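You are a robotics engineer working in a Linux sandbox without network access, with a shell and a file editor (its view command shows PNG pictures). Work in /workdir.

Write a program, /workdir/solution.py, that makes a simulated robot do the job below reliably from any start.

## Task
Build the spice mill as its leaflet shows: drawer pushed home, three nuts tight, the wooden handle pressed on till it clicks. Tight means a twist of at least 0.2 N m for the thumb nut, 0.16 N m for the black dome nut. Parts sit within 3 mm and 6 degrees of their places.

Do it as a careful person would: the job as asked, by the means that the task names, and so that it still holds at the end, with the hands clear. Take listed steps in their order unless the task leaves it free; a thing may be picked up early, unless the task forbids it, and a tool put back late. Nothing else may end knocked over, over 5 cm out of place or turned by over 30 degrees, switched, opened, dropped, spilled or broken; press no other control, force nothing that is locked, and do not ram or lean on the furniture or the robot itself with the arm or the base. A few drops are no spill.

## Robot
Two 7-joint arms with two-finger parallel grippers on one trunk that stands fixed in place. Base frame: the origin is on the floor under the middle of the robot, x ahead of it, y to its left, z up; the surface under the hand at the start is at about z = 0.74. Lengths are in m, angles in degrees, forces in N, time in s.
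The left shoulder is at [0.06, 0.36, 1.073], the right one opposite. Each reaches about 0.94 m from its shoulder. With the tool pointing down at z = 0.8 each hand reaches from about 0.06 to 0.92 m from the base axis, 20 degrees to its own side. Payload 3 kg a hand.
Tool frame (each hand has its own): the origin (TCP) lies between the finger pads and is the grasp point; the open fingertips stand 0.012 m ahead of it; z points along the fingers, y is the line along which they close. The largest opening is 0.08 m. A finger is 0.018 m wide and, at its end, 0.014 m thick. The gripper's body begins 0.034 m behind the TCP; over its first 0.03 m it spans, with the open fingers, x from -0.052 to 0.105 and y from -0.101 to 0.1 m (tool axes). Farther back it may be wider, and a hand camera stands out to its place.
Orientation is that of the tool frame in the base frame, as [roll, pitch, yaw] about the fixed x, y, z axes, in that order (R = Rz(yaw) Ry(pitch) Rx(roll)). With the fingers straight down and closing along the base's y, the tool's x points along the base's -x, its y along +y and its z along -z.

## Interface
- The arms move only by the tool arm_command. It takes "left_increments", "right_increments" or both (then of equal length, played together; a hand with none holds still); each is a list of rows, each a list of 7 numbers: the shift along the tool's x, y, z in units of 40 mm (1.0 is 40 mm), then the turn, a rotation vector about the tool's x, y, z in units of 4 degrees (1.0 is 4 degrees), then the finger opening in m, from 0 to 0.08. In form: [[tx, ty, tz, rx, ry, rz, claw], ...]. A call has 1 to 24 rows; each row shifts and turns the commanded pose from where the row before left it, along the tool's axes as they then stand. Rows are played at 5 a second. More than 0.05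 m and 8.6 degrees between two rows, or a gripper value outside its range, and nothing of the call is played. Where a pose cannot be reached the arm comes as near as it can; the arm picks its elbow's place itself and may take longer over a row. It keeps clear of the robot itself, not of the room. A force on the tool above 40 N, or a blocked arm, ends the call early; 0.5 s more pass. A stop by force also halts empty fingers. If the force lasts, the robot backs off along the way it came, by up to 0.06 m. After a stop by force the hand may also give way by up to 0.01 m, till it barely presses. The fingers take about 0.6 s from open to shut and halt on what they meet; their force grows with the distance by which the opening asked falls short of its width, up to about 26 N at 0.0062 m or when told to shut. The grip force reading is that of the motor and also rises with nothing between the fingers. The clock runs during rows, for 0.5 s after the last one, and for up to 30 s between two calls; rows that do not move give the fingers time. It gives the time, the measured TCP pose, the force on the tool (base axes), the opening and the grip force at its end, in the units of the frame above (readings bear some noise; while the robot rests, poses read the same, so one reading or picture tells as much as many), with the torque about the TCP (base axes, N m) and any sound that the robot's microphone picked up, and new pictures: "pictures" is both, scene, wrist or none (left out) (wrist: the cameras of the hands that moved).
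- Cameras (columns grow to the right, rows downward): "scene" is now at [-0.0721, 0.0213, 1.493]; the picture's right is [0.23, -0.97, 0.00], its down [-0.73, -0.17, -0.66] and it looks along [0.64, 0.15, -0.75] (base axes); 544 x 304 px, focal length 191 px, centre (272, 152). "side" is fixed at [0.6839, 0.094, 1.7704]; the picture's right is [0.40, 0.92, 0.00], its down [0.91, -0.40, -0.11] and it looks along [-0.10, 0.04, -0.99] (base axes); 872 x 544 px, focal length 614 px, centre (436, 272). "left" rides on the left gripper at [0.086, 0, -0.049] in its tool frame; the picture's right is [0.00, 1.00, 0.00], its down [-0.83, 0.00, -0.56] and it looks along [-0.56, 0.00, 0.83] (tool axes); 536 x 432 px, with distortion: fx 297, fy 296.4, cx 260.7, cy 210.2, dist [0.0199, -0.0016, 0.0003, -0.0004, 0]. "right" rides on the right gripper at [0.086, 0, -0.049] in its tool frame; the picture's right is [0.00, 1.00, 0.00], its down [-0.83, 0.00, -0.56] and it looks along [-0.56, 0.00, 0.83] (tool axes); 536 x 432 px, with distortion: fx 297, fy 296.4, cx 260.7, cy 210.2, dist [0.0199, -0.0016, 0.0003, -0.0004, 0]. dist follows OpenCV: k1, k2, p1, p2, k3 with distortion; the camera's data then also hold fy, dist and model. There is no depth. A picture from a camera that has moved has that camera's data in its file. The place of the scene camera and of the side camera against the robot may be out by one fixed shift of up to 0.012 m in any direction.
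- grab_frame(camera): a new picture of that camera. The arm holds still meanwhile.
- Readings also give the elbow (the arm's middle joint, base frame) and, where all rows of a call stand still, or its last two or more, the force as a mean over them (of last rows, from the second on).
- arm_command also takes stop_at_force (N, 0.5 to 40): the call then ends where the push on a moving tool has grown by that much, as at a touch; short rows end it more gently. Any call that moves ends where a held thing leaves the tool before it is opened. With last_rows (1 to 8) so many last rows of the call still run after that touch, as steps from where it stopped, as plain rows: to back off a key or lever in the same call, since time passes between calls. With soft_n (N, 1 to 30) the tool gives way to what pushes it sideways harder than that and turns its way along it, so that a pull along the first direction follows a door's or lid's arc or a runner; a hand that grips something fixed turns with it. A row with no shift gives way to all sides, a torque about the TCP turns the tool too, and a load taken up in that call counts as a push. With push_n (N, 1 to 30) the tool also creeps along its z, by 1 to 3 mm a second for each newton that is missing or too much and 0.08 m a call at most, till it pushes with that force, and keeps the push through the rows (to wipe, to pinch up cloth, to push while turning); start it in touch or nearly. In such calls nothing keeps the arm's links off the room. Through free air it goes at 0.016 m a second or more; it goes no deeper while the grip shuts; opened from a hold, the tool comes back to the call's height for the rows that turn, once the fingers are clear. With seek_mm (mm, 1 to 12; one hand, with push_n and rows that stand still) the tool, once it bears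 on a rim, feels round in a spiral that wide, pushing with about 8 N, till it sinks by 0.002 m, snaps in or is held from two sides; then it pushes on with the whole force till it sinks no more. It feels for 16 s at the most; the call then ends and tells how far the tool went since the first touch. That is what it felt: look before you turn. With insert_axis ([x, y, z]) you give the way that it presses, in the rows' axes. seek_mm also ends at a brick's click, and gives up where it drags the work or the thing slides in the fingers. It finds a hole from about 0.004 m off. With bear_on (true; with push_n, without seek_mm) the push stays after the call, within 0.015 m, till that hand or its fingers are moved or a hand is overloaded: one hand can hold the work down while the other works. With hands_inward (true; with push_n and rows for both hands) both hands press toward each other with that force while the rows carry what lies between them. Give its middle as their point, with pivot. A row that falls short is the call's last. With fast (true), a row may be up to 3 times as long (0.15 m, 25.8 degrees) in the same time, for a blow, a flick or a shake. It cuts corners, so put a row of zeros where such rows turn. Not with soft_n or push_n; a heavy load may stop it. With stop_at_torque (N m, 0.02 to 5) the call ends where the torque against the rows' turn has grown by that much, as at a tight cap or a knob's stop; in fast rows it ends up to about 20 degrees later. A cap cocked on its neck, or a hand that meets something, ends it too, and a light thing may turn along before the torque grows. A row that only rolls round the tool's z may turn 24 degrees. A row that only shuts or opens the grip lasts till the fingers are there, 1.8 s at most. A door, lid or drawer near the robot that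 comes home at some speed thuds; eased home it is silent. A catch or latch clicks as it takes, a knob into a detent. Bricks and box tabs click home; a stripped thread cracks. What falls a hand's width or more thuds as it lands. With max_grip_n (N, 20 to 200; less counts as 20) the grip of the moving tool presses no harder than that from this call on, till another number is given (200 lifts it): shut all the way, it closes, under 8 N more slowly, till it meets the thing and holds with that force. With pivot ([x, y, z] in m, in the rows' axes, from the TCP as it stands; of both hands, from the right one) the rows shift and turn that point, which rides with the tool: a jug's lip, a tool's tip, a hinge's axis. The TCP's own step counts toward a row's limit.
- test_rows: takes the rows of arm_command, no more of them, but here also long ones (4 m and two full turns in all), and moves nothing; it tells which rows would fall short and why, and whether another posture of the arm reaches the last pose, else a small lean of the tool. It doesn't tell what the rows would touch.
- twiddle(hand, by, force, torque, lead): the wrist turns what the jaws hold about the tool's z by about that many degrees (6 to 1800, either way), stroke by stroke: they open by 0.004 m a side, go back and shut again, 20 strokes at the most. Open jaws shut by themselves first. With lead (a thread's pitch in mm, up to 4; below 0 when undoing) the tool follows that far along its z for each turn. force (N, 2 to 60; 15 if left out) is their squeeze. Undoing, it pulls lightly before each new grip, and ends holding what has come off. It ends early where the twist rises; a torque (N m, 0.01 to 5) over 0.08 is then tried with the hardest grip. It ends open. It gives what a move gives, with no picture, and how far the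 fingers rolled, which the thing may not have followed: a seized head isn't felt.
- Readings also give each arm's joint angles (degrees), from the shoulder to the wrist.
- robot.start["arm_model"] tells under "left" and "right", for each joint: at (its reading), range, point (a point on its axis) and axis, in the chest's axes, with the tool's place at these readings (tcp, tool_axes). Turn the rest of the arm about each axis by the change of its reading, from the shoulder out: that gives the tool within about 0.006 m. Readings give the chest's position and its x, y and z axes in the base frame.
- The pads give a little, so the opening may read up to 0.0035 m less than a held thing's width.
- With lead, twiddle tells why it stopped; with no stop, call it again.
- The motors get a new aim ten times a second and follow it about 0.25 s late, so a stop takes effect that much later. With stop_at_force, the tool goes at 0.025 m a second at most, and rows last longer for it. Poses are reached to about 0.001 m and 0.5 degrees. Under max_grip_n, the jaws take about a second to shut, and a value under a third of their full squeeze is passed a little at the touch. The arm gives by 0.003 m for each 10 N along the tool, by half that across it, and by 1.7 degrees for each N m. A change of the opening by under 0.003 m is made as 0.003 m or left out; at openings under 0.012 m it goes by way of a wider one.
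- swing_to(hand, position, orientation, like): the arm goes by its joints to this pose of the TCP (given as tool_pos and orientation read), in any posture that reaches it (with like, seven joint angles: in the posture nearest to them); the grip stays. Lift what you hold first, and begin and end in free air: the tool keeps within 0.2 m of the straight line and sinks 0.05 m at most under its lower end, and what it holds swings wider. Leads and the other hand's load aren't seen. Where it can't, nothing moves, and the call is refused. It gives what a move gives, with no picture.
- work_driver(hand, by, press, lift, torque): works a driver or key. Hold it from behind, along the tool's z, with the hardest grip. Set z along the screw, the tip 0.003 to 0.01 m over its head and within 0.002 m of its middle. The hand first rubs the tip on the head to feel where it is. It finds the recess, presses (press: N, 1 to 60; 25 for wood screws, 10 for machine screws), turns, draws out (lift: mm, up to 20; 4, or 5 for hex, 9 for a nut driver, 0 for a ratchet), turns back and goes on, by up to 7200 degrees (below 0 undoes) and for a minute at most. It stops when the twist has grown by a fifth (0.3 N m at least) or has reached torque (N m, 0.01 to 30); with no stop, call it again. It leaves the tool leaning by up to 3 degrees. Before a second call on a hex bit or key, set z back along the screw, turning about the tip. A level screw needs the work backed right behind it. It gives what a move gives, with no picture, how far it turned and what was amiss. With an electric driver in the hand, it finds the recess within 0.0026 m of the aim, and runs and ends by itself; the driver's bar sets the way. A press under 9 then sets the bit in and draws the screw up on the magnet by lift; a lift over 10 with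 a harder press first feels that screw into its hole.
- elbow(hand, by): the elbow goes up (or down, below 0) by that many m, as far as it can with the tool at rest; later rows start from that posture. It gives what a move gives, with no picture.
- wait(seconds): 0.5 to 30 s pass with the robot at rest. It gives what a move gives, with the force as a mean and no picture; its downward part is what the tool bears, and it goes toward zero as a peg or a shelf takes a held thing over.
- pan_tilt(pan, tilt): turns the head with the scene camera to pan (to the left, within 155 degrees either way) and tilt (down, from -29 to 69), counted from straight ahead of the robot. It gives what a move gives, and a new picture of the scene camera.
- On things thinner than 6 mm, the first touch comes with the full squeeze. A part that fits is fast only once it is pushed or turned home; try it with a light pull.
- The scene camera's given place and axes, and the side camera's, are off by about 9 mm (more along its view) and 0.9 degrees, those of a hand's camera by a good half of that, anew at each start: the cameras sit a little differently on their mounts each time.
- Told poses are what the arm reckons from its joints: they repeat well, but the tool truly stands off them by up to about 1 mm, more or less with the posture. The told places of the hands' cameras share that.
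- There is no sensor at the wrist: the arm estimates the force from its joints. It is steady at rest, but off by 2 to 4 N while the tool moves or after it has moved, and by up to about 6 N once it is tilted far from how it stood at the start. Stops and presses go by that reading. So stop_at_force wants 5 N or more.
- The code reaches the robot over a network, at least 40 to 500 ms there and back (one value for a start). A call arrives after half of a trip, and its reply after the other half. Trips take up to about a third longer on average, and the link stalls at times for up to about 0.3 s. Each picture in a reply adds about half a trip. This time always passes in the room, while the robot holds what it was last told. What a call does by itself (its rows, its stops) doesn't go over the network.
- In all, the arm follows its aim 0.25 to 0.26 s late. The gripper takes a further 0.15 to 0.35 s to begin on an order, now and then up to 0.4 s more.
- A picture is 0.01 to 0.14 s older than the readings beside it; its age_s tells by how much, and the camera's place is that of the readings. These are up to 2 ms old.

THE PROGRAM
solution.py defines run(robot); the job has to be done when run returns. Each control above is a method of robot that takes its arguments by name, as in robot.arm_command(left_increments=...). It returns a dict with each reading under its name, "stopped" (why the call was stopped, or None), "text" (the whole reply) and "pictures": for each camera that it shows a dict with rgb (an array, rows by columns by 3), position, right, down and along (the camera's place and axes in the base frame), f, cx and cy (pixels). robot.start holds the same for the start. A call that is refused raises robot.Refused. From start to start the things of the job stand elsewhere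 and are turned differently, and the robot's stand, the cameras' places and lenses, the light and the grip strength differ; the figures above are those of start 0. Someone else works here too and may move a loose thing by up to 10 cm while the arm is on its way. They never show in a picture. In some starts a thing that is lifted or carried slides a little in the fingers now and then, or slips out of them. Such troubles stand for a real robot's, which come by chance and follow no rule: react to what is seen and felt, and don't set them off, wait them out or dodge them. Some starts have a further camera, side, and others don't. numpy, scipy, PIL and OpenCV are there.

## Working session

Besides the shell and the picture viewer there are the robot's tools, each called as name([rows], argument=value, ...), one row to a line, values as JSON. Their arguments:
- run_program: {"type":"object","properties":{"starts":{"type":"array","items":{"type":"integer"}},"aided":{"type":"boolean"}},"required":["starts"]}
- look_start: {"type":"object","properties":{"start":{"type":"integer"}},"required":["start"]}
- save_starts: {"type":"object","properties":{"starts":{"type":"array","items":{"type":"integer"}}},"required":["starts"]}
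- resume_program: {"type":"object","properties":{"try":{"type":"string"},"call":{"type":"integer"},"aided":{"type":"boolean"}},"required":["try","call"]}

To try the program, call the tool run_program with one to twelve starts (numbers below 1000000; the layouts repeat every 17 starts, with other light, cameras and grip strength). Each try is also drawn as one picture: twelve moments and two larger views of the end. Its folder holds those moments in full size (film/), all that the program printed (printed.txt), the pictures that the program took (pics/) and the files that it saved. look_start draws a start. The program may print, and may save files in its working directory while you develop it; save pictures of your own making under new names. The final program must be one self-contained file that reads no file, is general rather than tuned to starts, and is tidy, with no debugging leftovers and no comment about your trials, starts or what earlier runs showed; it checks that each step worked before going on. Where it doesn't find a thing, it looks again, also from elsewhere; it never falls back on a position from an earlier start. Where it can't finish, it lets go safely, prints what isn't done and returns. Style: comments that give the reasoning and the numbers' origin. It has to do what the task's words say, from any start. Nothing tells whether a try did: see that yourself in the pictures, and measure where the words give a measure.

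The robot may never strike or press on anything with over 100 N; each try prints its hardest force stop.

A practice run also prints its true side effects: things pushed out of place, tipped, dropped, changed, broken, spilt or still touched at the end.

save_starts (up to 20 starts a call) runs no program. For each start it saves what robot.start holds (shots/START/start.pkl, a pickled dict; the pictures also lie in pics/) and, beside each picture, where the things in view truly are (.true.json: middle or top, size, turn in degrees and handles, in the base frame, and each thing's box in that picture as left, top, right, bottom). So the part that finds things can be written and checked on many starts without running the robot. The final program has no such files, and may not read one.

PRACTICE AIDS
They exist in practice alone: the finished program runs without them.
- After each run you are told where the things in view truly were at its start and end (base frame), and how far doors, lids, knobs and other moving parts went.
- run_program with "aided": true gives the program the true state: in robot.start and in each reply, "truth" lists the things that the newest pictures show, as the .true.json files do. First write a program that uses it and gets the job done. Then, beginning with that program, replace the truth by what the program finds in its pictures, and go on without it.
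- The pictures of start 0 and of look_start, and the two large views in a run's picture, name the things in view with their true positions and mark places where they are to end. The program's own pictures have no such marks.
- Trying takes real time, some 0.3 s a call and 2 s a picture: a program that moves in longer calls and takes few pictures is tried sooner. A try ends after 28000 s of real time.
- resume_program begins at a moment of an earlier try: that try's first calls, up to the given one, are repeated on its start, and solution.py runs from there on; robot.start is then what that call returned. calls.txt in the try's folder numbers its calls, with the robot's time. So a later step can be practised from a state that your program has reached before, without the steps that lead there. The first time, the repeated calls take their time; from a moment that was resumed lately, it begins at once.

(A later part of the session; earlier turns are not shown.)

```bash
cd /workdir && cat src/h_plan.py src/i_job.py
```

```text
# ---------------------------------------------------------------------------
# Planning: which hand takes a thing how, and where there is room for it.
# ---------------------------------------------------------------------------

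HOVER = mm(z=-75)   # from this far back the camera looks straight at the grasp point
LIFT = np.array([0, 0, 0.01])
HEADINGS = np.arange(0, 360, 15)
MIDDLE = np.array([0.5, 0.03, TABLE])   # where both arms reach easily

# The case is lifted from inside its recess, with the palm slanting between the posts.
CASE_GRASPS = [Grasp(fingertips(57.5, spin=spin), 15) for spin in (45, 135, 225, 315)]
CASE_FOOT = np.vstack([CASE.edges[CASE.edges[:, 2] == 0, :3], CASE.skin[::40, :3] * [1, 1, 0]])


def drawer_path(case):
    step = STEPS[0]
    return np.vstack([apply(case @ shift(*share * step.back) @ step.leave, DRAWER.edges[::3, :3]) for share in (0, 0.5, 1.2)])


def uncovered(relief, part):
    return relief.clears(skin_toward(part, part.middle + [0, 0, 9])[0], 0, -4)


class Planner:
    def __init__(self, robot):
        self.arms = [Arm(robot, side) for side in ("left", "right")]
        self.things = []   # what lies about
        self.mill = []     # the case and the parts that sit on it
        # Till the table has been seen, the arms keep high and hardly wider than they stand at first.
        width = max(0.52, *(np.abs(arm.bulk(arm.joints)[:, 1]).max() + 0.06 for arm in self.arms)) + 0.04
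        wide = np.abs(GRID.points(*np.indices(GRID.shape))[..., 1]) > width
        self.table, self.scenery = None, np.where(wide, 2, CEILING - 0.02).astype(np.float32)
        self.failures, self.dice = 0, np.random.default_rng(0)

    @property
    def case(self):
        return self.mill[0].pose

    def fitted(self, name):
        return [part for part in self.mill if part.name == name][-1]

    def loose(self, name):
        return [thing for thing in self.things if thing.name == name]

    def others(self, *things):
        return [thing for thing in self.things + self.mill if thing not in things]

    def other_arm(self, arm):
        return self.arms[arm is self.arms[0]]

    def relief(self, *without):
        """After a failure, chance has a say in the costs, so that another way is tried."""
        return Relief(np.maximum(self.scenery, heights(self.others(*without), GRID)), self.arms,
                      lambda: self.failures * self.dice.random())

    @staticmethod
    def to_part(relief, arm, part, grasp):
        tools = part.pose @ part.kind.turns @ grasp.pose
        return cheapest(relief.way(arm, [tool @ HOVER, tool], grasp.opening) for tool in tools)

    @staticmethod
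    def to_goal(relief, arm, goals, grasp, back, wiggle=()):
        """The way in with the part, and out again without it.  `goals` are poses of the part with a cost each."""
        ways = []
        for goal, cost in goals:
            tool = goal @ grasp.pose
            entry = shift(*back + 12 * MM * unit(back)) @ tool
            above = [mm(z=150) @ entry] * int(back[2] < MM)   # the drawer would hide the case from the camera
            turned = [goal @ rz(share * max(wiggle)) @ grasp.pose for share in (0.9, 0, -0.9, 0) if wiggle]
            ways.append(relief.way(arm, [*above, entry, tool, *turned, tool @ HOVER], grasp.opening, cost, tool))
        return cheapest(ways)

    def transfer(self, part, goals, back, wiggle=()):
        """The cheapest grasp in which one hand can both take the part and bring it to a goal, with the way to the part."""
        relief, best = self.relief(part), (np.inf, None)
        if not uncovered(relief, part):
            return None
        for grasp, arm in product(part.kind.grasps, self.arms):
            there = grasp.cost < best[0] and (grasp.firm or back is LIFT) and self.to_part(relief, arm, part, grasp)
            on = there and grasp.cost + there.cost < best[0] and self.to_goal(relief, arm, goals, grasp, back, wiggle)
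            if on and grasp.cost + there.cost + on.cost < best[0]:
                best = grasp.cost + there.cost + on.cost, (grasp, there)
        return best[1]

    def goals(self, step):
        """The poses in which a part may be left on the mill, and the way back from them."""
        turns = [(turn, 0) for turn in step.kind.turns]
        if step.kind.name == "crank":
            turns = [(rz(heading), cost) for heading, cost in self.crank_headings()]
        base = self.fitted(step.on).pose
        return [(base @ step.leave @ turn, cost) for turn, cost in turns], base[:3, :3] @ step.back

    def spare_places(self, part):
        """Roomy patches of table that both hands reach, away from the mill; for each, the part's poses there."""
        free = np.uint8(self.table & (self.relief().top == 0))
        free[GRID.index(drawer_path(self.case))] = 0
        room = cv2.distanceTransform(free, cv2.DIST_L2, 5) * GRID.cell - part.shape.radius
        points = GRID.points(*np.indices(GRID.shape))
        merit = (np.minimum(room, 0.05) + np.minimum(norm(points - self.case[:3, 3], axis=2), 0.18) / 2
                 - 0.6 * norm(points - MIDDLE, axis=2) ** 2 - (room < 0.01))
        while merit.max() > 0:
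            spot = points[np.unravel_index(np.argmax(merit), GRID.shape)]
            merit[norm(points - spot, axis=2) < 0.07] = 0
            yield shift(*spot) @ rz(HEADINGS[::2]) @ part.kind.rests[0]

    def can_take(self, part, *without):
        relief = self.relief(part, *without)
        return uncovered(relief, part) and any(self.to_part(relief, arm, part, grasp) for grasp in part.kind.grasps for arm in self.arms)

    def to_nut(self, relief, nut, arms, hand=True):
        """Straight down onto a nut whose underside ends at this pose, with room to spin the hand."""
        grasp = KINDS["nut"].grasps[0]
        tools = nut @ rz(HEADINGS) @ grasp.pose
        if relief.tightness(tools[::2], grasp.opening) == np.inf:
            return None
        return cheapest(relief.way(arm, [tool @ HOVER, tool], grasp.opening, hand=hand) for arm in arms for tool in tools[::2])

    def to_fork(self, relief, crank):
        """One hand's way to hold the crank's end between its fingers, lying level under the other, which turns the dome nut."""
        pairs = []
        for arm, lean in product(self.arms, (80, 70)):
            tool = crank @ mm(83.5, 0, -2) @ ry(lean) @ rz(180) @ DOWN @ mm(z=-7)
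            fork = relief.way(arm, [mm(z=20) @ tool @ mm(z=-60), tool @ mm(z=-30), tool], 0.02, (80 - lean) / 20)
            if fork:
                other = self.other_arm(arm)
                parked, relief.rivals[other] = relief.rivals[other], arm.bulk(arm.follow(fork.joints, tool))
                turn = self.to_nut(relief, crank @ mm(z=10), [other], hand=False)
                relief.rivals[other] = parked
                pairs += [(fork.cost + turn.cost, fork, turn)] if turn else []
        return min(pairs, key=lambda pair: pair[0], default=None)

    def crank_headings(self, enough=24):
        """Where the crank may point while the dome nut is tightened, the nearer to the drawer's end the better."""
        relief, found = self.relief(*(thing for thing in self.things if thing.kind.grasps and thing.name != "handle")), []
        for heading in sorted(wrap(HEADINGS), key=abs):
            pair = len(found) < enough and self.to_fork(relief, self.case @ mm(z=133) @ rz(heading))
            found += [(heading, pair[0] + abs(heading) / 60)] if pair else []
        return found

    def to_knob(self, relief, x):
        """The way for shut fingers to push the drawer's knob from x mm before the case's middle till it is home."""
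        ways = []
        for arm, (lean, spin) in product(self.arms, ((-26, 180), (-21, 180), (52, 0))):
            lead = 12 * abs(np.sin(np.radians(lean))) + 9 * np.cos(np.radians(lean))   # of the fingertips' front corner
            start, end = (self.case @ fingertips(20, lean, at + lead, spin) for at in (x + 8, 94.5))
            ways.append(relief.way(arm, [start @ HOVER, start, end], 0, lean > 0))
        return cheapest(ways)

    def awkwardness(self, drawer):
        """A cost for building the mill where the case now is; infinite if the drawer or the hands lack room."""
        if not self.relief(drawer, self.mill[0]).clears(drawer_path(self.case), 8, 4):
            return np.inf
        relief, (goals, back) = self.relief(drawer), self.goals(STEPS[0])
        ways = [self.to_knob(relief, 143), *(self.to_nut(relief, self.case @ mm(x, 0, 113), self.arms) for x in (64, -64)),
                cheapest(self.to_goal(relief, arm, goals, grasp, back) for grasp in drawer.kind.grasps for arm in self.arms)]
        headings = self.crank_headings(4) if all(ways) else []
        if len(headings) < 2:
            return np.inf
        return sum(way.cost for way in ways) + min(cost for _, cost in headings) + 2 * (not self.transfer(drawer, goals, back))

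    def hindered(self):
        """How many parts the growing mill would keep the hands from, each at its turn."""
        things, mill, count = self.things, self.mill, 0
        self.things, self.mill = list(things), list(mill)
        for step in STEPS:
            for part in self.loose(step.kind.name)[:1]:
                count += apart(part.pose, self.case) < 0.3 and not self.can_take(part) and self.can_take(part, *self.mill)
                self.things.remove(part)
            self.mill.append(Thing(step.kind, self.fitted(step.on).pose @ step.seat))
        self.things, self.mill = things, mill
        return count

    def case_places(self, drawer):
        """Free places for the case with room for the drawer, the near and central ones first."""
        case, start, tried = self.mill[0], self.case, []
        places = np.array([shift(x, y, TABLE) @ rz(heading) for x, y, heading in
                           product(np.arange(0.36, 0.7, 0.015), np.arange(-0.18, 0.32, 0.015), HEADINGS)])
        places = places[self.table[GRID.index(apply(places, CASE_FOOT))].all(1)]
        places = places[self.relief(case).clears(apply(places, CASE_FOOT), 12, -1)]
        places = places[self.relief(case, drawer).clears(apply(places, drawer_path(np.eye(4))[::5]), 10, 4)]
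        turns = wrap(np.degrees(np.arctan2(places[:, 1, 0], places[:, 0, 0])) - yaw_of(start))
        costs = (norm(places[:, :3, 3] - start[:3, 3], axis=1) + 2 * norm(places[:, :3, 3] - MIDDLE, axis=1)) / 0.1 + np.abs(turns) / 60
        for place in places[np.argsort(costs)]:
            if len(tried) < 60 and not any(apart(place, T) < 0.04 and angle_of(inv(place) @ T) < 20 for T in tried):
                tried.append(place)
        return tried

    def carry(self, goal):
        """A grasp of the case, the way to it, and the case's poses on its short, low way to the goal."""
        start, relief = self.case, self.relief(self.mill[0])
        path = np.array([between(start, goal, share) for share in np.linspace(0, 1, 25)])
        # The arm sags by 5 mm under the case's 17 N.
        path = [*shift(z=relief.grown(6)[GRID.index(apply(path, CASE_FOOT))].max() + 15 * MM) @ path[::4], goal]
        way = cheapest(relief.way(arm, [start @ grasp.pose @ HOVER, *np.array([start, *path]) @ grasp.pose], 0.016,
                                  tool=start @ grasp.pose) for arm in self.arms for grasp in CASE_GRASPS)
        return way and (Grasp(inv(start) @ way.tool, 15), way, path)

    def case_move(self):
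        """How to carry the case to the best place for building; None if it stands there."""
        if not self.loose("drawer"):
            raise Trouble("the drawer is not in sight")
        drawer, case, start, best = self.loose("drawer")[0], self.mill[0], self.case, (np.inf, None)
        for goal in [start, *self.case_places(drawer)]:
            # A move has its price, and the case may end a few degrees off, so there must be room for that too.
            cost = (goal is not start) * (9 + apart(goal, start) / 0.1)
            turns = (0,) if goal is start else (-3, 3)
            for turn in turns:
                case.pose = goal @ rz(turn)
                cost += self.awkwardness(drawer) / len(turns) if cost < best[0] else 0
            cost += 12 * self.hindered() if cost < best[0] else 0
            case.pose = start
            move = None if goal is start or cost >= best[0] else self.carry(goal)
            if cost < best[0] and (move or goal is start):
                best = cost, move
        if best[0] == np.inf:
            raise Trouble("there is no place for the case with room for the drawer")
        return best[1]
# ---------------------------------------------------------------------------
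# Looking and handling.
# ---------------------------------------------------------------------------

# The left camera's x and y, how far it looks up from straight down, and where to; the right one mirrors it.
SURVEY = [(0.34, 0.31, 8, 15), (0.44, 0.31, 12, 25), (0.52, 0.31, 26, 80), (0.56, 0.31, 14, 25), (0.65, 0.31, 28, 55),
          (0.65, 0.28, 34, 5), (0.63, 0.15, 40, 0), (0.63, 0.11, 26, -45), (0.55, 0.11, 18, -90), (0.46, 0.11, 18, -125),
          (0.42, 0.13, 15, -60)]
# Sideways offsets to try when a part meets a rim: holes here take a part from about 1.5 mm off.
NUDGES = [(0, 0)] + [(r * np.cos(a), r * np.sin(a)) for r, n in ((1.5, 6), (3, 10)) for a in np.arange(n) * 2 * np.pi / n]


class Hands(Planner):
    def travel(self, arm, joints, goal):
        body = [PALM_POINTS, finger_points(arm.opening)]
        if arm.load:
            body.append(apply(inv(arm.grasp.pose), arm.load.shape.edges[:, :3]))
        relief, other = self.relief(), self.other_arm(arm)
        relief.rivals[arm] = other.bulk(other.joints)
        start, stops = relief.route(arm, joints, goal, np.vstack(body))
        if apart(start, arm.tool) > MM:
            arm.move(start)
        for k, (posture, tool) in enumerate(stops):
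            if not k or tool is not stops[k - 1][1]:
                arm.swing(posture, tool)

    def park(self, arm):
        if apart(arm.tool, arm.park) > 0.01:
            self.travel(arm, arm.park_joints, arm.park)

    def go(self, way, alone=True):
        if not way:
            raise Trouble("no hand has room to get there")
        if alone:
            self.park(self.other_arm(way.arm))
        self.travel(way.arm, way.joints, way.hover)
        if not way.arm.load:
            way.arm.grip(way.opening)
        return way.arm

    def scan(self):
        """Pictures of the whole table by both hand cameras, from other places after each failure."""
        views, aside = [], 0.02 * np.sin(2.4 * self.failures)
        for arm in self.arms:
            self.park(self.other_arm(arm))
            own, relief = [], self.relief()
            for x, y, lean, heading in SURVEY:
                camera = shift(x + aside, y * arm.outward, 1.11) @ rz(heading * arm.outward + 500 * aside) @ ry(-lean)
                way = relief.way(arm, [camera @ DOWN @ rz(90) @ inv(CAMERA)], 0.08)
                if way:
                    own.append(self.go(way).look())
            if arm.cast is None:
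                calibrate(arm, own)
            views += own
        return views

    def measure(self, things, views, doubt, frame=None):
        """Fits things to the views as one; returns whether they are borne out there."""
        before = [thing.pose for thing in things]
        fit(things, views, doubt, self.others(*things), frame)
        seen = evidence(things, views, self.others(*things), 0.5) > CONVINCING
        for thing, T in zip(things, before):
            thing.pose = thing.pose if seen else T
        return seen

    def survey(self):
        """Keeps what is still where it was, finds what is not, and maps the rest."""
        views = self.scan()
        finder = Finder(views, (0.2, -0.4), (1, 0.7))
        # Now and then it starts afresh, but for what is stuck on the mill, where the finder does not look.
        self.things = [thing for thing in self.things if (self.failures % 3 < 2 or thing.middle[2] > TABLE + 0.06)
                       and self.measure([thing], nearest_views(views, thing), thing.kind.doubt)]
        if not (self.mill and self.measure(self.mill, nearest_views(views, self.mill[0]), KINDS["case"].doubt)):
            self.find_mill(finder)
        for kind in KINDS.values():
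            for _ in range(kind.count - sum(thing.kind is kind for thing in self.others())):
                self.things += filter(None, [finder.find(kind, self.others())])
        self.check_last(finder)
        self.table, self.scenery = scenery(views, self.others())

    def check_last(self, finder):
        """The part fitted last may have come off again; then it shows better on the table than on the mill."""
        last = self.mill[-1]
        stray = len(self.mill) > 1 and finder.find(last.kind, self.others())
        if stray:
            on_mill, on_table = (evidence([thing], nearest_views(finder.views, thing), self.others(last)) for thing in (last, stray))
            if on_table > on_mill:
                self.mill.pop()
                self.things.append(stray)

    def find_mill(self, finder):
        case = finder.find(KINDS["case"], self.things)
        if not case:
            raise Trouble("the case is not in sight")
        if len(self.mill) > 1:   # it was moved with the drawer in, and is taken not to have been turned about
            facing = case.pose[:3, 0] @ self.case[:3, 0]
        else:
            facing = openness(case, finder.views)
        if not facing:
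            raise Trouble("the case's open end is not in sight")
        case.pose = case.pose @ rz(0 if facing > 0 else 180)
        self.mill = [case] + [Thing(part.kind, case.pose @ inv(self.case) @ part.pose) for part in self.mill[1:]]

    def measure_mill(self, views, *held):
        """An arm misjudges its own height by up to 1 mm, so to each view the mill may stand a little high or low."""
        level = shift(z=TABLE - self.case[2, 3])
        for part in self.mill:
            part.pose = level @ part.pose
        self.things += held   # what the hand holds hides a piece of the mill
        seen = self.measure(self.mill, views, (2, 2, 0.8, 0, 0, 1.5))
        self.things = [thing for thing in self.things if thing not in held]
        if not seen:
            raise Trouble("the mill is not where it was")

    def take(self, part, grasp, way):
        """Looks at the part from close by, grips it and checks the grip by its width."""
        arm, held = self.go(way), inv(part.pose) @ way.tool
        if not self.measure([part], [arm.look()], np.where(np.isin(np.arange(6), (0, 1, 5)), 1.5, 0.3) * part.kind.doubt):
            raise Trouble(f"the {part.name} is not where it was")
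        tool = part.pose @ held
        arm.exit = grasp.opening, tool @ HOVER
        arm.move(tool @ mm(z=-40))
        if arm.feel(tool, 3 * MM, 8) > 2.5 * MM and arm.feel(tool, 2 * MM, 10) > 2.5 * MM:
            raise Trouble(f"the fingers met something on their way to the {part.name}")
        if abs(arm.grip(0) - grasp.width + MM) > 2.5 * MM:
            raise Trouble(f"the fingers did not close on the {part.name}")
        self.things.remove(part)
        arm.load, arm.grasp, arm.exit = part, grasp, None
        arm.move(mm(z=20) @ arm.tool, 6 * MM)
        return arm

    @staticmethod
    def let_go(arm):
        """Opens the fingers a little and draws them back along themselves."""
        arm.load, arm.exit = None, (arm.grasp.opening, arm.tool @ HOVER)
        arm.leave()

    def set_down(self, arm, places):
        """Puts what the hand holds on the table, at the first of the places that it can reach."""
        part, relief = arm.load, self.relief()
        way = next(filter(None, (self.to_goal(relief, arm, [(T, 0) for T in poses], arm.grasp, LIFT) for poses in places)), None)
        self.go(way)
        arm.feel(mm(z=-1) @ way.tool)
        part.pose = way.tool @ inv(arm.grasp.pose)
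        self.things.append(part)
        self.let_go(arm)
        if not self.measure([part], [arm.look()], (4, 4, 0, 0, 0, part.kind.doubt[5])):
            raise Trouble(f"the {part.name} is not where it was put")

    def set_aside(self, part, helps=lambda: True):
        """Moves a part to a place where that helps, if there is one; returns whether it did."""
        start = part.pose
        for poses in self.spare_places(part) if self.can_take(part) else ():
            goals = []
            for part.pose in poses:
                goals += [(part.pose, 0)] if helps() else []
            part.pose = start
            plan = self.transfer(part, goals, LIFT)
            if plan:
                self.set_down(self.take(part, *plan), [[T for T, _ in goals]])
                return True
        return False

    def fetch(self, step):
        """Takes a part of the step's kind.  One that no hand can bring straight to the mill
        is first put down where a hand can, and parts that are in the way are set aside."""
        for _ in range(4):
            parts, (goals, back) = self.loose(step.kind.name), self.goals(step)
            for part in parts:
                plan = self.transfer(part, goals, back, step.wiggle)
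                if plan:
                    return self.take(part, *plan)
            if not parts:
                # Only the crank is long and light enough to lie on a small part and hide it.
                any(self.set_aside(crank) for crank in self.loose("crank") if crank.middle[2] > TABLE + 14 * MM)
                raise Trouble(f"no {step.kind.name} is in sight")
            near = sorted((thing for thing in self.things if thing.kind.grasps and thing is not part),
                          key=lambda thing: apart(thing.pose, part.pose))[:3]
            if not (self.set_aside(part, lambda: self.transfer(part, goals, back, step.wiggle))
                    or any(self.set_aside(thing, lambda: self.can_take(part)) for thing in near
                           if not self.can_take(part) and self.can_take(part, thing))):
                break
        raise Trouble(f"no hand can get at the {step.kind.name}")

    def insert(self, arm, step):
        """Brings the held part to the mill, sees where both are, and feels the part in."""
        part, (goals, back) = arm.load, self.goals(step)
        way = self.to_goal(self.relief(), arm, goals, arm.grasp, back, step.wiggle)
        if not way:
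            raise Trouble(f"there is no room to fit the {part.name}")
        base = self.fitted(step.on)
        goal = inv(base.pose) @ way.tool @ inv(arm.grasp.pose)
        self.go(way)
        view = arm.look()
        part.pose = arm.tool @ inv(arm.grasp.pose)
        self.measure_mill([view], part)
        # The pads fix the part along their closing line; it can only have slid between them, or
        # drooped, the more the farther from its middle it is held.
        droop = 1.5 + norm(part.middle[:2] - arm.tool[:2, 3]) / (25 * MM)
        fit([part], [view], (2, 0.3, 2, 0.3, droop, 0.3), self.mill, arm.tool)
        if base.name == "crank":   # from the side its droop shows well, but not its heading
            fit([base], [view], (0.3, 0.3, 1.5, 1, 4, 0.7), [part, *self.others(base)], base.pose)
        held, goal = inv(part.pose) @ arm.tool, base.pose @ goal
        inward = -unit(back)
        arm.exit = arm.grasp.opening, shift(*back - 6 * MM * inward) @ goal @ held
        side = np.array([np.cross(inward, self.case[:3, 1]), self.case[:3, 1]])
        wiggles, nudge, wiggle, gap, least = list(step.wiggle), np.zeros(2), 0, norm(back) + 2 * MM, np.inf
        while True:
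            aim = shift(*MM * nudge @ side) @ goal @ rz(wiggle) @ held
            arm.move(shift(*-(gap + 3 * MM) * inward) @ aim, 8 * MM)
            arm.feel(shift(*1.5 * MM * inward) @ aim)
            gap = (aim[:3, 3] - arm.tool[:3, 3]) @ inward
            if gap < 3 * MM:
                break
            arm.move(shift(*-3 * MM * inward) @ arm.tool, 4 * MM)
            if gap < least - 4 * MM:   # it has met a deeper rim, and the search begins anew from here
                least, nudges = gap, list(nudge + NUDGES)
            if wiggles and gap < norm(back) - 5 * MM:
                wiggle = wiggles.pop(0)
            elif nudges:
                nudge, wiggle = nudges.pop(0), 0
            else:
                raise Trouble(f"the {part.name} does not go on")
        if abs(wiggle) > 3:   # the spindle turns with the crank
            arm.rows([mm(z=0.5) @ goal @ rz(angle) @ held for angle in np.linspace(wiggle, 0, 11)])
        part.pose = goal
        self.mill.append(part)
        self.let_go(arm)
```

```bash
cd /workdir && cat src/j_build.py; cat dev/sim.py; cat dev/simall.sh
```

```text
# ---------------------------------------------------------------------------
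# The job.  Each piece of work may be begun anew after a failure: it first
# looks at how far things have got.
# ---------------------------------------------------------------------------

ATTEMPTS = 6
THREAD = 2160            # the nuts take six turns of 1 mm
ARM_OF_CRANK = 0.0835    # from the spindle to the pin


class Builder(Hands):
    near = None    # the arm that has just let go of a part on the mill
    finished = 0   # how many pieces of work on that part are done

    def inspect(self, arm, step):
        """Looks at the mill; returns how far the step's part is from its seat, in mm along the seat's axes."""
        view, part = arm.look(), self.fitted(step.kind.name)
        self.measure_mill([view])
        if not self.measure([part], [view], step.slack, part.pose):
            raise Trouble(f"the {part.name} does not show on the mill")
        return (inv(self.fitted(step.on).pose @ step.seat) @ part.pose)[:3, 3] / MM

    def settle_case(self):
        """Moves the case if the drawer or the hands lack room where it stands."""
        for _ in range(3):
            move = self.case_move()
            if not move:
                return
            self.move_case(*move)

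    def move_case(self, grasp, way, path):
        arm = self.go(way)
        arm.grip(0)
        self.measure_mill([arm.look()])
        tool = self.case @ grasp.pose
        arm.exit = 0, tool @ HOVER
        arm.move(tool @ mm(z=-20))
        if arm.feel(tool) > 2 * MM or abs(arm.grip(0.08) - grasp.width) > 4 * MM:
            raise Trouble("the fingers found no hold in the case")
        # One run of rows that ends as high as it began, since the arm sags under the case.
        stops = [tool, *(T @ grasp.pose for T in path)]
        stopped = arm.rows([tool] + [T for a, b in zip(stops, stops[1:]) for T in steps_to(a, b, 6 * MM)] + stops[-1:] * 2)
        self.mill[0].pose = arm.tool @ inv(grasp.pose) if stopped else path[-1]
        arm.exit = 0, arm.tool @ HOVER
        arm.leave()
        if stopped:
            raise Trouble(f"the case did not get to its place: {stopped}")
        self.measure_mill([arm.look()])

    def push_drawer(self, step):
        drawer = self.fitted("drawer")
        knob = (inv(self.case) @ drawer.pose @ mm(64.5))[0, 3] / MM
        way = self.to_knob(self.relief(drawer), knob)
        arm = self.go(way)
        start, end = (inv(self.case) @ T for T in (way.hover @ inv(HOVER), way.tool))
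        for pushes in range(4):
            # From in front a picture gives the drawer's depth to 3 mm only, so the push goes on till it
            # is stopped, or else so far beyond home that the case slides.
            if self.inspect(arm, step)[0] < 4 and pushes:
                drawer.pose = self.case @ step.seat
                return
            arm.exit = 0, self.case @ start @ HOVER
            arm.move(self.case @ start)
            arm.exit = 0, self.case @ end @ HOVER
            drawer.pose = self.case @ shift(max(0, arm.feel(self.case @ mm(-3.5) @ end, 3 * MM, 15) - 5 * MM)) @ step.seat
            arm.move(shift(*6 * MM * self.case[:3, 0]) @ arm.tool)
            arm.leave()
        raise Trouble("the drawer is not home")

    def screw(self, way, step, tighten, alone=True):
        """Sets the fingers round a nut, has it tightened, and checks that it is at its seat."""
        arm, nut, grasp = self.go(way, alone), self.fitted(step.kind.name), KINDS["nut"].grasps[0]
        held = inv(self.case @ step.seat) @ way.tool
        self.inspect(arm, step)
        tool = self.case @ mm(z=max(0, THREAD - nut.turned) / 360) @ step.seat @ held
        arm.exit = grasp.opening, tool @ HOVER
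        arm.move(tool @ mm(z=-30))
        if arm.feel(tool, 3 * MM, 8) > 3 * MM:
            raise Trouble(f"the fingers met something on their way to the {nut.name}")
        tight = tighten(arm, nut)
        nut.pose = self.case @ step.seat
        arm.exit = grasp.opening, arm.tool @ HOVER
        arm.leave()
        height = self.inspect(arm, step)[2]   # good to about 1.5 mm
        if height > 2.5 or not tight:
            nut.turned = min(nut.turned, THREAD - 360 * np.clip(height, 0, 6))
            raise Trouble(f"the {nut.name} is not tight on its seat")
        nut.pose = self.case @ step.seat
        return arm

    @staticmethod
    def spin(arm, nut, till=THREAD + 900):
        """Spins a nut on till it has made so many degrees in all, or is tight; returns whether it is.
        The wrist's feeling is rough, so a twist that rises before the thread's end has to do so thrice."""
        stalls = 0
        for _ in range(10):
            if nut.turned > till - 20:
                break
            # 0.3 N m is half as much again as a thumb nut needs, for the same reason.
            stopped = arm.call("twiddle", hand=arm.side, by=min(1080, till - nut.turned), lead=1, force=30, torque=0.3)
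            nut.turned += arm.reading["fingers rolled"]
            stalls = stalls + 1 if stopped and arm.reading["fingers rolled"] < 40 else 0
            if stopped and nut.turned > THREAD - 80 or stalls == 3:
                return True
        return False

    def tighten_nut(self, step):
        self.screw(self.to_nut(self.relief(self.fitted("nut")), self.case @ step.seat, self.arms), step, self.spin)

    @property
    def crank_heading(self):
        return yaw_of(inv(self.case) @ self.fitted("crank").pose)

    def see_crank(self, arm):
        view, crank = arm.look(), self.fitted("crank")
        self.measure_mill([view])
        handle = [part for part in self.mill if part.name == "handle"]
        if not self.measure([crank, *handle], [view], CRANK_SLACK, crank.pose):
            raise Trouble("the crank does not show on the mill")

    def tighten_dome(self, step):
        """The spindle turns freely, so one hand holds the crank back while the other turns the nut."""
        crank = self.case @ mm(z=133) @ rz(self.crank_heading)
        _, fork, way = self.to_fork(self.relief(self.fitted("crank"), self.fitted("dome")), crank) or (0, None, None)
        holder = self.go(fork)
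        holder.exit = fork.opening, fork.tool @ mm(z=-60)
        holder.move(fork.tool @ mm(z=-30))
        if holder.feel(fork.tool, 3 * MM, 8) > 4 * MM:
            raise Trouble("the fingers met the crank's end")
        self.park(self.screw(way, step, self.wrench, alone=False))
        holder.leave()

    def wrench(self, arm, nut):
        """Quick strokes overshoot and could force the spindle's square round in the crank.  So the dome nut's last
        half turn is made in small steps, and the twist is read from the crank's push on the hand that holds it."""
        def twist():
            return ARM_OF_CRANK * np.dot(arm.reading[self.other_arm(arm).side + "_mean force"], self.fitted("crank").pose[:3, 1])

        self.spin(arm, nut, THREAD - 120)
        arm.call("wait", seconds=1)
        zero, felt = twist(), 0
        for count in range(60):
            ahead = arm.signs[6] * (arm.joints[6] - JOINT_RANGE[6].mean())
            if not count or ahead > 120:   # a new grip, with room for the last joint to turn
                arm.grip(KINDS["dome"].grasps[0].opening)
                arm.move(arm.tool @ rz(-np.clip(ahead + 60, 0, 170)))
                arm.grip(0)
            # Once seated, the twist grows by 0.0125 N m a degree.
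            angle = 12 if felt < 0.05 else 4
            end = arm.tool @ mm(z=angle / 360) @ rz(angle)
            arm.rows([arm.tool, *steps_to(arm.tool, end, MM), *[end] * 4])
            nut.turned, felt = nut.turned + angle, abs(twist() - zero)
            if felt > 0.23:
                # Turning back takes the spindle's square to the middle of its play in the crank.
                arm.rows(arm.tool @ rz(np.linspace(0, -10, 6)))
                return True
        return False

    def aim_crank(self, step=None):
        """Turns the crank to the drawer's end by its hub and the dome nut together, which loosens nothing."""
        for _ in range(3):
            crank, dome = self.fitted("crank"), self.fitted("dome")
            relief, heading = self.relief(crank, dome), self.crank_heading
            grasps = [mm(z=133) @ fingertips(6, spin=spin) for spin in (0, 90, 180, 270)]
            tools = [[self.case @ rz(angle) @ grasp for angle in np.linspace(heading, 0, 5)] for grasp in grasps]
            way = cheapest(relief.way(arm, [path[0] @ HOVER, *path, path[-1] @ HOVER], 0.038, tool=path[0])
                           for arm in self.arms for path in tools)
            arm = self.go(way)
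            grasp = inv(self.case @ rz(heading)) @ way.tool
            self.see_crank(arm)
            heading = self.crank_heading
            if abs(heading) < 2:
                return
            tool = self.case @ rz(heading) @ grasp
            arm.exit = way.opening, tool @ HOVER
            arm.move(tool @ mm(z=-30))
            if arm.feel(tool, 3 * MM, 8) > 2.5 * MM or abs(arm.grip(0) - 0.0245) > 3 * MM:
                raise Trouble("the fingers did not close on the crank's hub")
            arm.exit = way.opening, self.case @ grasp @ HOVER
            arm.move(self.case @ grasp)
            crank.pose = self.case @ mm(z=133)
            arm.leave()
            self.see_crank(arm)
            if abs(self.crank_heading) < 3:
                return
        raise Trouble("the crank does not stay at the drawer's end")

    def press_handle(self, step):
        """Presses with shut fingertips.  The crank gives by 4 degrees till it lies on the thumb nut, and the
        handle clicks only when it stands along its pin, so the tips go with it and then feel to either side."""
        if any(arm.heard for arm in self.arms):
            return
        handle, crank = self.fitted("handle"), self.fitted("crank")
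        relief = self.relief(handle, crank)
        tools = crank.pose @ step.leave @ rz(HEADINGS) @ fingertips(36)
        way = cheapest(relief.way(arm, [tool @ HOVER, tool @ mm(z=10)], 0, tool=tool) for arm in self.arms for tool in tools)
        arm = self.go(way)
        held = inv(crank.pose) @ way.tool
        self.see_crank(arm)
        self.check(step, arm)
        level = self.case @ mm(z=133) @ rz(self.crank_heading)
        bent = level @ mm(z=5) @ ry(4) @ mm(z=-5) @ held
        arm.exit = 0, level @ held @ HOVER
        arm.move(level @ held @ mm(z=-8))
        arm.rows([arm.tool, level @ held, *steps_to(level @ held, bent @ mm(z=2), 2 * MM)])
        for force, x, y in (26, 0, 0), (30, 1.5, 0), (30, -1.5, 0), (30, 0, 1.5), (30, 0, -1.5):
            aside = shift(*level[:3, :3] @ [x * MM, y * MM, 0]) @ arm.tool
            if not arm.heard:
                arm.rows([arm.tool, *[aside] * 12, *[arm.tool] * 2], push_n=force)
        arm.line(level @ held @ mm(z=-12), 3 * MM)   # the arm's give comes off this way back
        arm.leave()
        if not arm.heard:
            raise Trouble("the handle has not clicked")

    def check(self, step, arm=None):
        """Sees that the part went as far as it should.  If not, it counts as loose again."""
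        arm = arm or self.near or self.go(self.to_nut(self.relief(), self.case @ mm(z=175), self.arms))
        part, off = self.fitted(step.kind.name), self.inspect(arm, step) - (inv(step.seat) @ step.leave)[:3, 3] / MM
        if off[2] > 2.5 + step.slack[2]:
            self.things.append(self.mill.pop())
            raise Trouble(f"the {part.name} stands {off[2]:.0f} mm too high")
        if part.name in ("crank", "dome"):
            self.see_crank(arm)
        elif part.name != "drawer":   # its seat places it more truly than a picture can
            part.pose = self.fitted(step.on).pose @ step.leave

    def build(self, step):
        self.near = None
        if len(self.mill) < STEPS.index(step) + 2:
            if step.kind.name == "drawer":
                self.settle_case()
            elif step.kind.name == "handle":
                self.aim_crank()
            self.near, self.finished = self.fetch(step), 0
            self.arms[0].heard = self.arms[1].heard = False
            self.insert(self.near, step)
        works = {"drawer": [self.check, self.push_drawer], "nut": [self.check, self.tighten_nut],
                 "dome": [self.check, self.tighten_dome], "handle": [self.press_handle, self.aim_crank]}
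        for work in works.get(step.kind.name, [self.check])[self.finished:]:
            work(step)
            self.finished += 1

    def recover(self):
        """Backs out, sees afresh where everything is, and empties the hands."""
        for arm in self.arms:
            arm.leave()
        self.survey()
        for arm in self.arms:
            if arm.load:
                self.set_down(arm, self.spare_places(arm.load))

    def persist(self, step):
        for self.failures in range(ATTEMPTS):
            try:
                if self.failures or not self.mill:
                    self.recover()
                self.build(step)
                return True
            except Trouble as trouble:
                print(f"Attempt {self.failures + 1} at the {step.kind.name} failed: {trouble}.")
        return False

    def rest(self):
        for arm in self.arms:
            try:
                arm.leave()
                if arm.load:
                    self.set_down(arm, self.spare_places(arm.load))
                self.park(arm)
            except Trouble as trouble:
                print(f"The {arm.side} arm stays where it is: {trouble}.")


def run(robot):
    builder, left = Builder(robot), list(STEPS)
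    while left and builder.persist(left[0]):
        left.pop(0)
    builder.rest()
    print("Not done: " + ", ".join(step.kind.name for step in left) if left else "The mill is built.")
# kinematics-only dry run of the Builder:  python sim.py [-v] starts...
ONLY='abcdefghij'
exec(open('lib.py').read())
VERB='-v' in sys.argv
class Fake:
    Refused=KeyError
    def __init__(s,k):
        s.start=start(k%17); s.R=dict(s.start); s.R['stopped']=None; s.K={h:Arm(s,h) for h in('left','right')}; s.T={h:s.K[h].tool for h in s.K}; s.hold={h:0 for h in s.K}; s.log=[]; s.swings=0; s.high=0
    def put(s,h,T,q=None):
        K=s.K[h]; old=np.array(s.R[h+'_joint angles'])
        if q is None: q=K.follow(old,T)
        if not np.isfinite(q).all():
            if not s.log or s.log[-1]!='edge': s.log.append('edge')
            q=old
        s.T[h]=T; s.R=dict(s.R); s.R[h+'_joint angles']=list(q); s.R[h+'_tool_pos']=list(T[:3,3]); s.R[h+'_orientation']=list(Rotation.from_matrix(T[:3,:3]).as_euler('xyz',degrees=True)); s.R['stopped']=None; s.R['heard']=None
    def swing_to(s,hand,position,orientation,like):
        s.swings+=1; s.put(hand,pose(position,Rotation.from_euler('xyz',orientation,degrees=True).as_matrix()),np.array(like)); return s.R
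    def arm_command(s,**k):
        h='left' if 'left_increments' in k else 'right'; T=s.T[h]
        for r in k[h+'_increments']:
            assert norm(r[:3])*.04<=.05 and norm(r[3:6])*4<=8.6,r
            T=T@twist(np.r_[np.array(r[:3])*.04,np.radians(r[3:6])*4]); q=np.array(s.R[h+'_joint angles']); q[6]+=s.K[h].signs[6]*r[5]*4
            s.put(h,T,q if norm(r[:5])<.01 and abs(q[6]+45)<160 else None)
        c=r[6]; w=s.hold[h]
        s.R[h+'_gripper_width']=(min(c,-w) if w<0 else max(c,w))
        s.waited=getattr(s,'waited',0)+1
        if s.waited>15:
            for x in s.K: s.R[x+'_mean force']=[50,30*(-1)**s.waited,0]
        if 'push_n' in k: s.R['heard']='snap'
        if 'stop_at_torque' in k: s.R['stopped']='torque'
        return s.R
    def twiddle(s,hand,by,**k): s.put(hand,mm(z=-by/360)@s.T[hand]); s.R['fingers rolled']=by; s.R['stopped']='the twist rose'; return s.R
    def wait(s,seconds):
        for h in s.K: s.R[h+'_mean force']=[0,0,0]
        s.waited=0; return s.R
def why(P,p,goals,back,wig):
    R=P.relief(p); out=f'top{int(R.clears(skin_toward(p, p.middle + [0, 0, 9])[0], 0, -4))}'
    n=np.zeros(6,int)
    for g in p.kind.grasps:
        for T in p.pose@p.kind.turns@g.pose:
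            path=np.array([T,T@mm(z=-25),T@mm(z=-50),T@HOVER]); ti=R.clears(apply(path,finger_points(g.opening)).reshape(-1,3),2,.3); pa=R.clears(apply(path,PALM_POINTS).reshape(-1,3),4,2.5)
            n[0]+=1; n[1]+=ti; n[2]+=pa; n[3]+=ti and pa
            if ti and pa:
                n[4]+=any(len(a.postures(T)) and len(a.postures(T@HOVER)) for a in P.arms); n[5]+=any(bool(R.way(a,[T@HOVER,T],g.opening)) for a in P.arms)
    return f'{p.pose[:3,3].round(3)} {out} all/tips/palm/both/ik/way {n} seat {sum(bool(P.to_goal(R,a,goals,g,back,wig)) for g in p.kind.grasps for a in P.arms)}'
def fit(*a,**k): pass
Arm.look=lambda s: None
class Dry(Builder):
    def survey(s):
        if s.mill:
            if len([t for t in s.others() if t.name=='nut'])<2 and not any(c.middle[2]>TABLE+.014 for c in s.loose('crank')):
                s.things+=[Thing(KINDS['nut'],shift(*t['centre'][:2],TABLE)) for t in truth(S) if t['name']=='thumb nut' and all(norm(n.middle[:2]-t['centre'][:2])>.02 for n in NUTS)]
            return
        T,s.table,s.scenery=LAYOUT; s.mill,s.things=T[:1],T[1:]
    def measure(s,*a,**k): return True
    def take(s,part,grasp,way):
        F.hold[way.arm.side]=0; g=Arm.grip
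        def grip(a,o):
            if o==0: F.hold[a.side]=grasp.width-MM
            return g(a,o)
        Arm.grip=grip
        try: r=super().take(part,grasp,way)
        finally: Arm.grip=g
        if VERB or way.cost>5: F.log.append(f'{part.name}:{r.side[0]}{tilt_of(r.tool@DOWN):.0f}/{way.cost:.1f}')
        return r
    def fetch(s,step):
        try: return super().fetch(step)
        except Trouble:
            if s.loose(step.kind.name) and not s.failures: F.log.append(why(s,s.loose(step.kind.name)[0],*s.goals(step),step.wiggle))
            raise
    def let_go(s,arm): F.hold[arm.side]=0; Hands.let_go(arm)
    def set_down(s,arm,places): p=arm.load; super().set_down(arm,places); F.log.append(f'ASIDE {p.name} {p.pose[:2,3].round(2)}')
    def move_case(s,*a):
        F.hold={h:-.015 for h in F.hold}; T=s.case
        try: super().move_case(*a)
        finally: F.hold={h:0 for h in F.hold}
        if s.case is not T: F.log.append(f'case {T[:2,3].round(2)} {yaw_of(T):.0f} -> {s.case[:2,3].round(2)} {yaw_of(s.case):.0f}')
    def aim_crank(s,step=None):
        F.log.append(f'az{s.crank_heading:.0f}'); F.hold={h:.0245 for h in F.hold}
        try: super().aim_crank(step)
        finally: F.hold={h:0 for h in F.hold}
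_route=Relief.route
def route(s,arm,*a):
    r=_route(s,arm,*a)
    if len(r[1])>2: F.log.append(f'via{len(r[1])-2}')
    if arm.load: F.high=max(F.high,r[0][2,3],*(T[2,3] for q,T in r[1]))
    return r
Relief.route=route
def layout(s):
    T=found(s); f=f'/workdir/cache/flip{s}.pkl'
    if not os.path.exists(f): pickle.dump(openness(T[0],[v for a,vs in survey(s).values() for v in vs])<0,open(f,'wb'))
    if ld(f): T[0].pose=T[0].pose@rz(180)
    for t in T:
        if tilt_of(t.pose)<8 and t.middle[2]-t.shape.middle[2]<TABLE+.0025: t.pose=shift(*t.middle[:2],TABLE)@rz(yaw_of(t.pose))@shift(*-t.shape.middle[:2])
    return (T,*ld(f'/workdir/cache/top{s}.pkl'))
def dry(s,lay,tag=None):
    global F,S,LAYOUT,NUTS,B,print
    S=s; LAYOUT=lay; NUTS=[Thing(t.kind,t.pose) for t in lay[0] if t.name=='nut']; F=Fake(s); B=Dry(F); t0=time.time(); left=list(STEPS)
    import builtins; print=lambda t: F.log.append('!'+t.split('failed: ')[-1]) if not F.log or F.log[-1]!='!'+t.split('failed: ')[-1] else 0
    while left and B.persist(left[0]): left.pop(0)
    B.rest(); print=builtins.print
    print(tag or s,'OK' if not left else 'FAIL '+left[0].kind.name,f'{time.time()-t0:.0f}s h{F.high-TABLE:.2f}','; '.join(F.log),flush=True)
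    return not left
ATTEMPTS=2
def from_run(run):
    d=glob.glob(f'/workdir/runs/{run}*')[0]; st=ld(d+'/state0.pkl')
    return int(d.split('start')[1])%17,([Thing(KINDS[n],T) for n,T in st['mill']+st['things']],st['table'],st['scenery'])
if __name__=='__main__':
    for a in sys.argv[1:]:
        if a[0]=='r': dry(*from_run(a[1:]),a)
        elif a!='-v': dry(int(a),layout(int(a)))
#!/bin/sh
cd /workdir/dev; export OMP_NUM_THREADS=1 OPENBLAS_NUM_THREADS=1; python sim.py 0 1 2 3 4 5 6 7 8 > /tmp/a.txt 2>&1 & python sim.py 9 10 11 12 13 14 15 16 > /tmp/b.txt 2>&1; wait; cat /tmp/a.txt /tmp/b.txt
```

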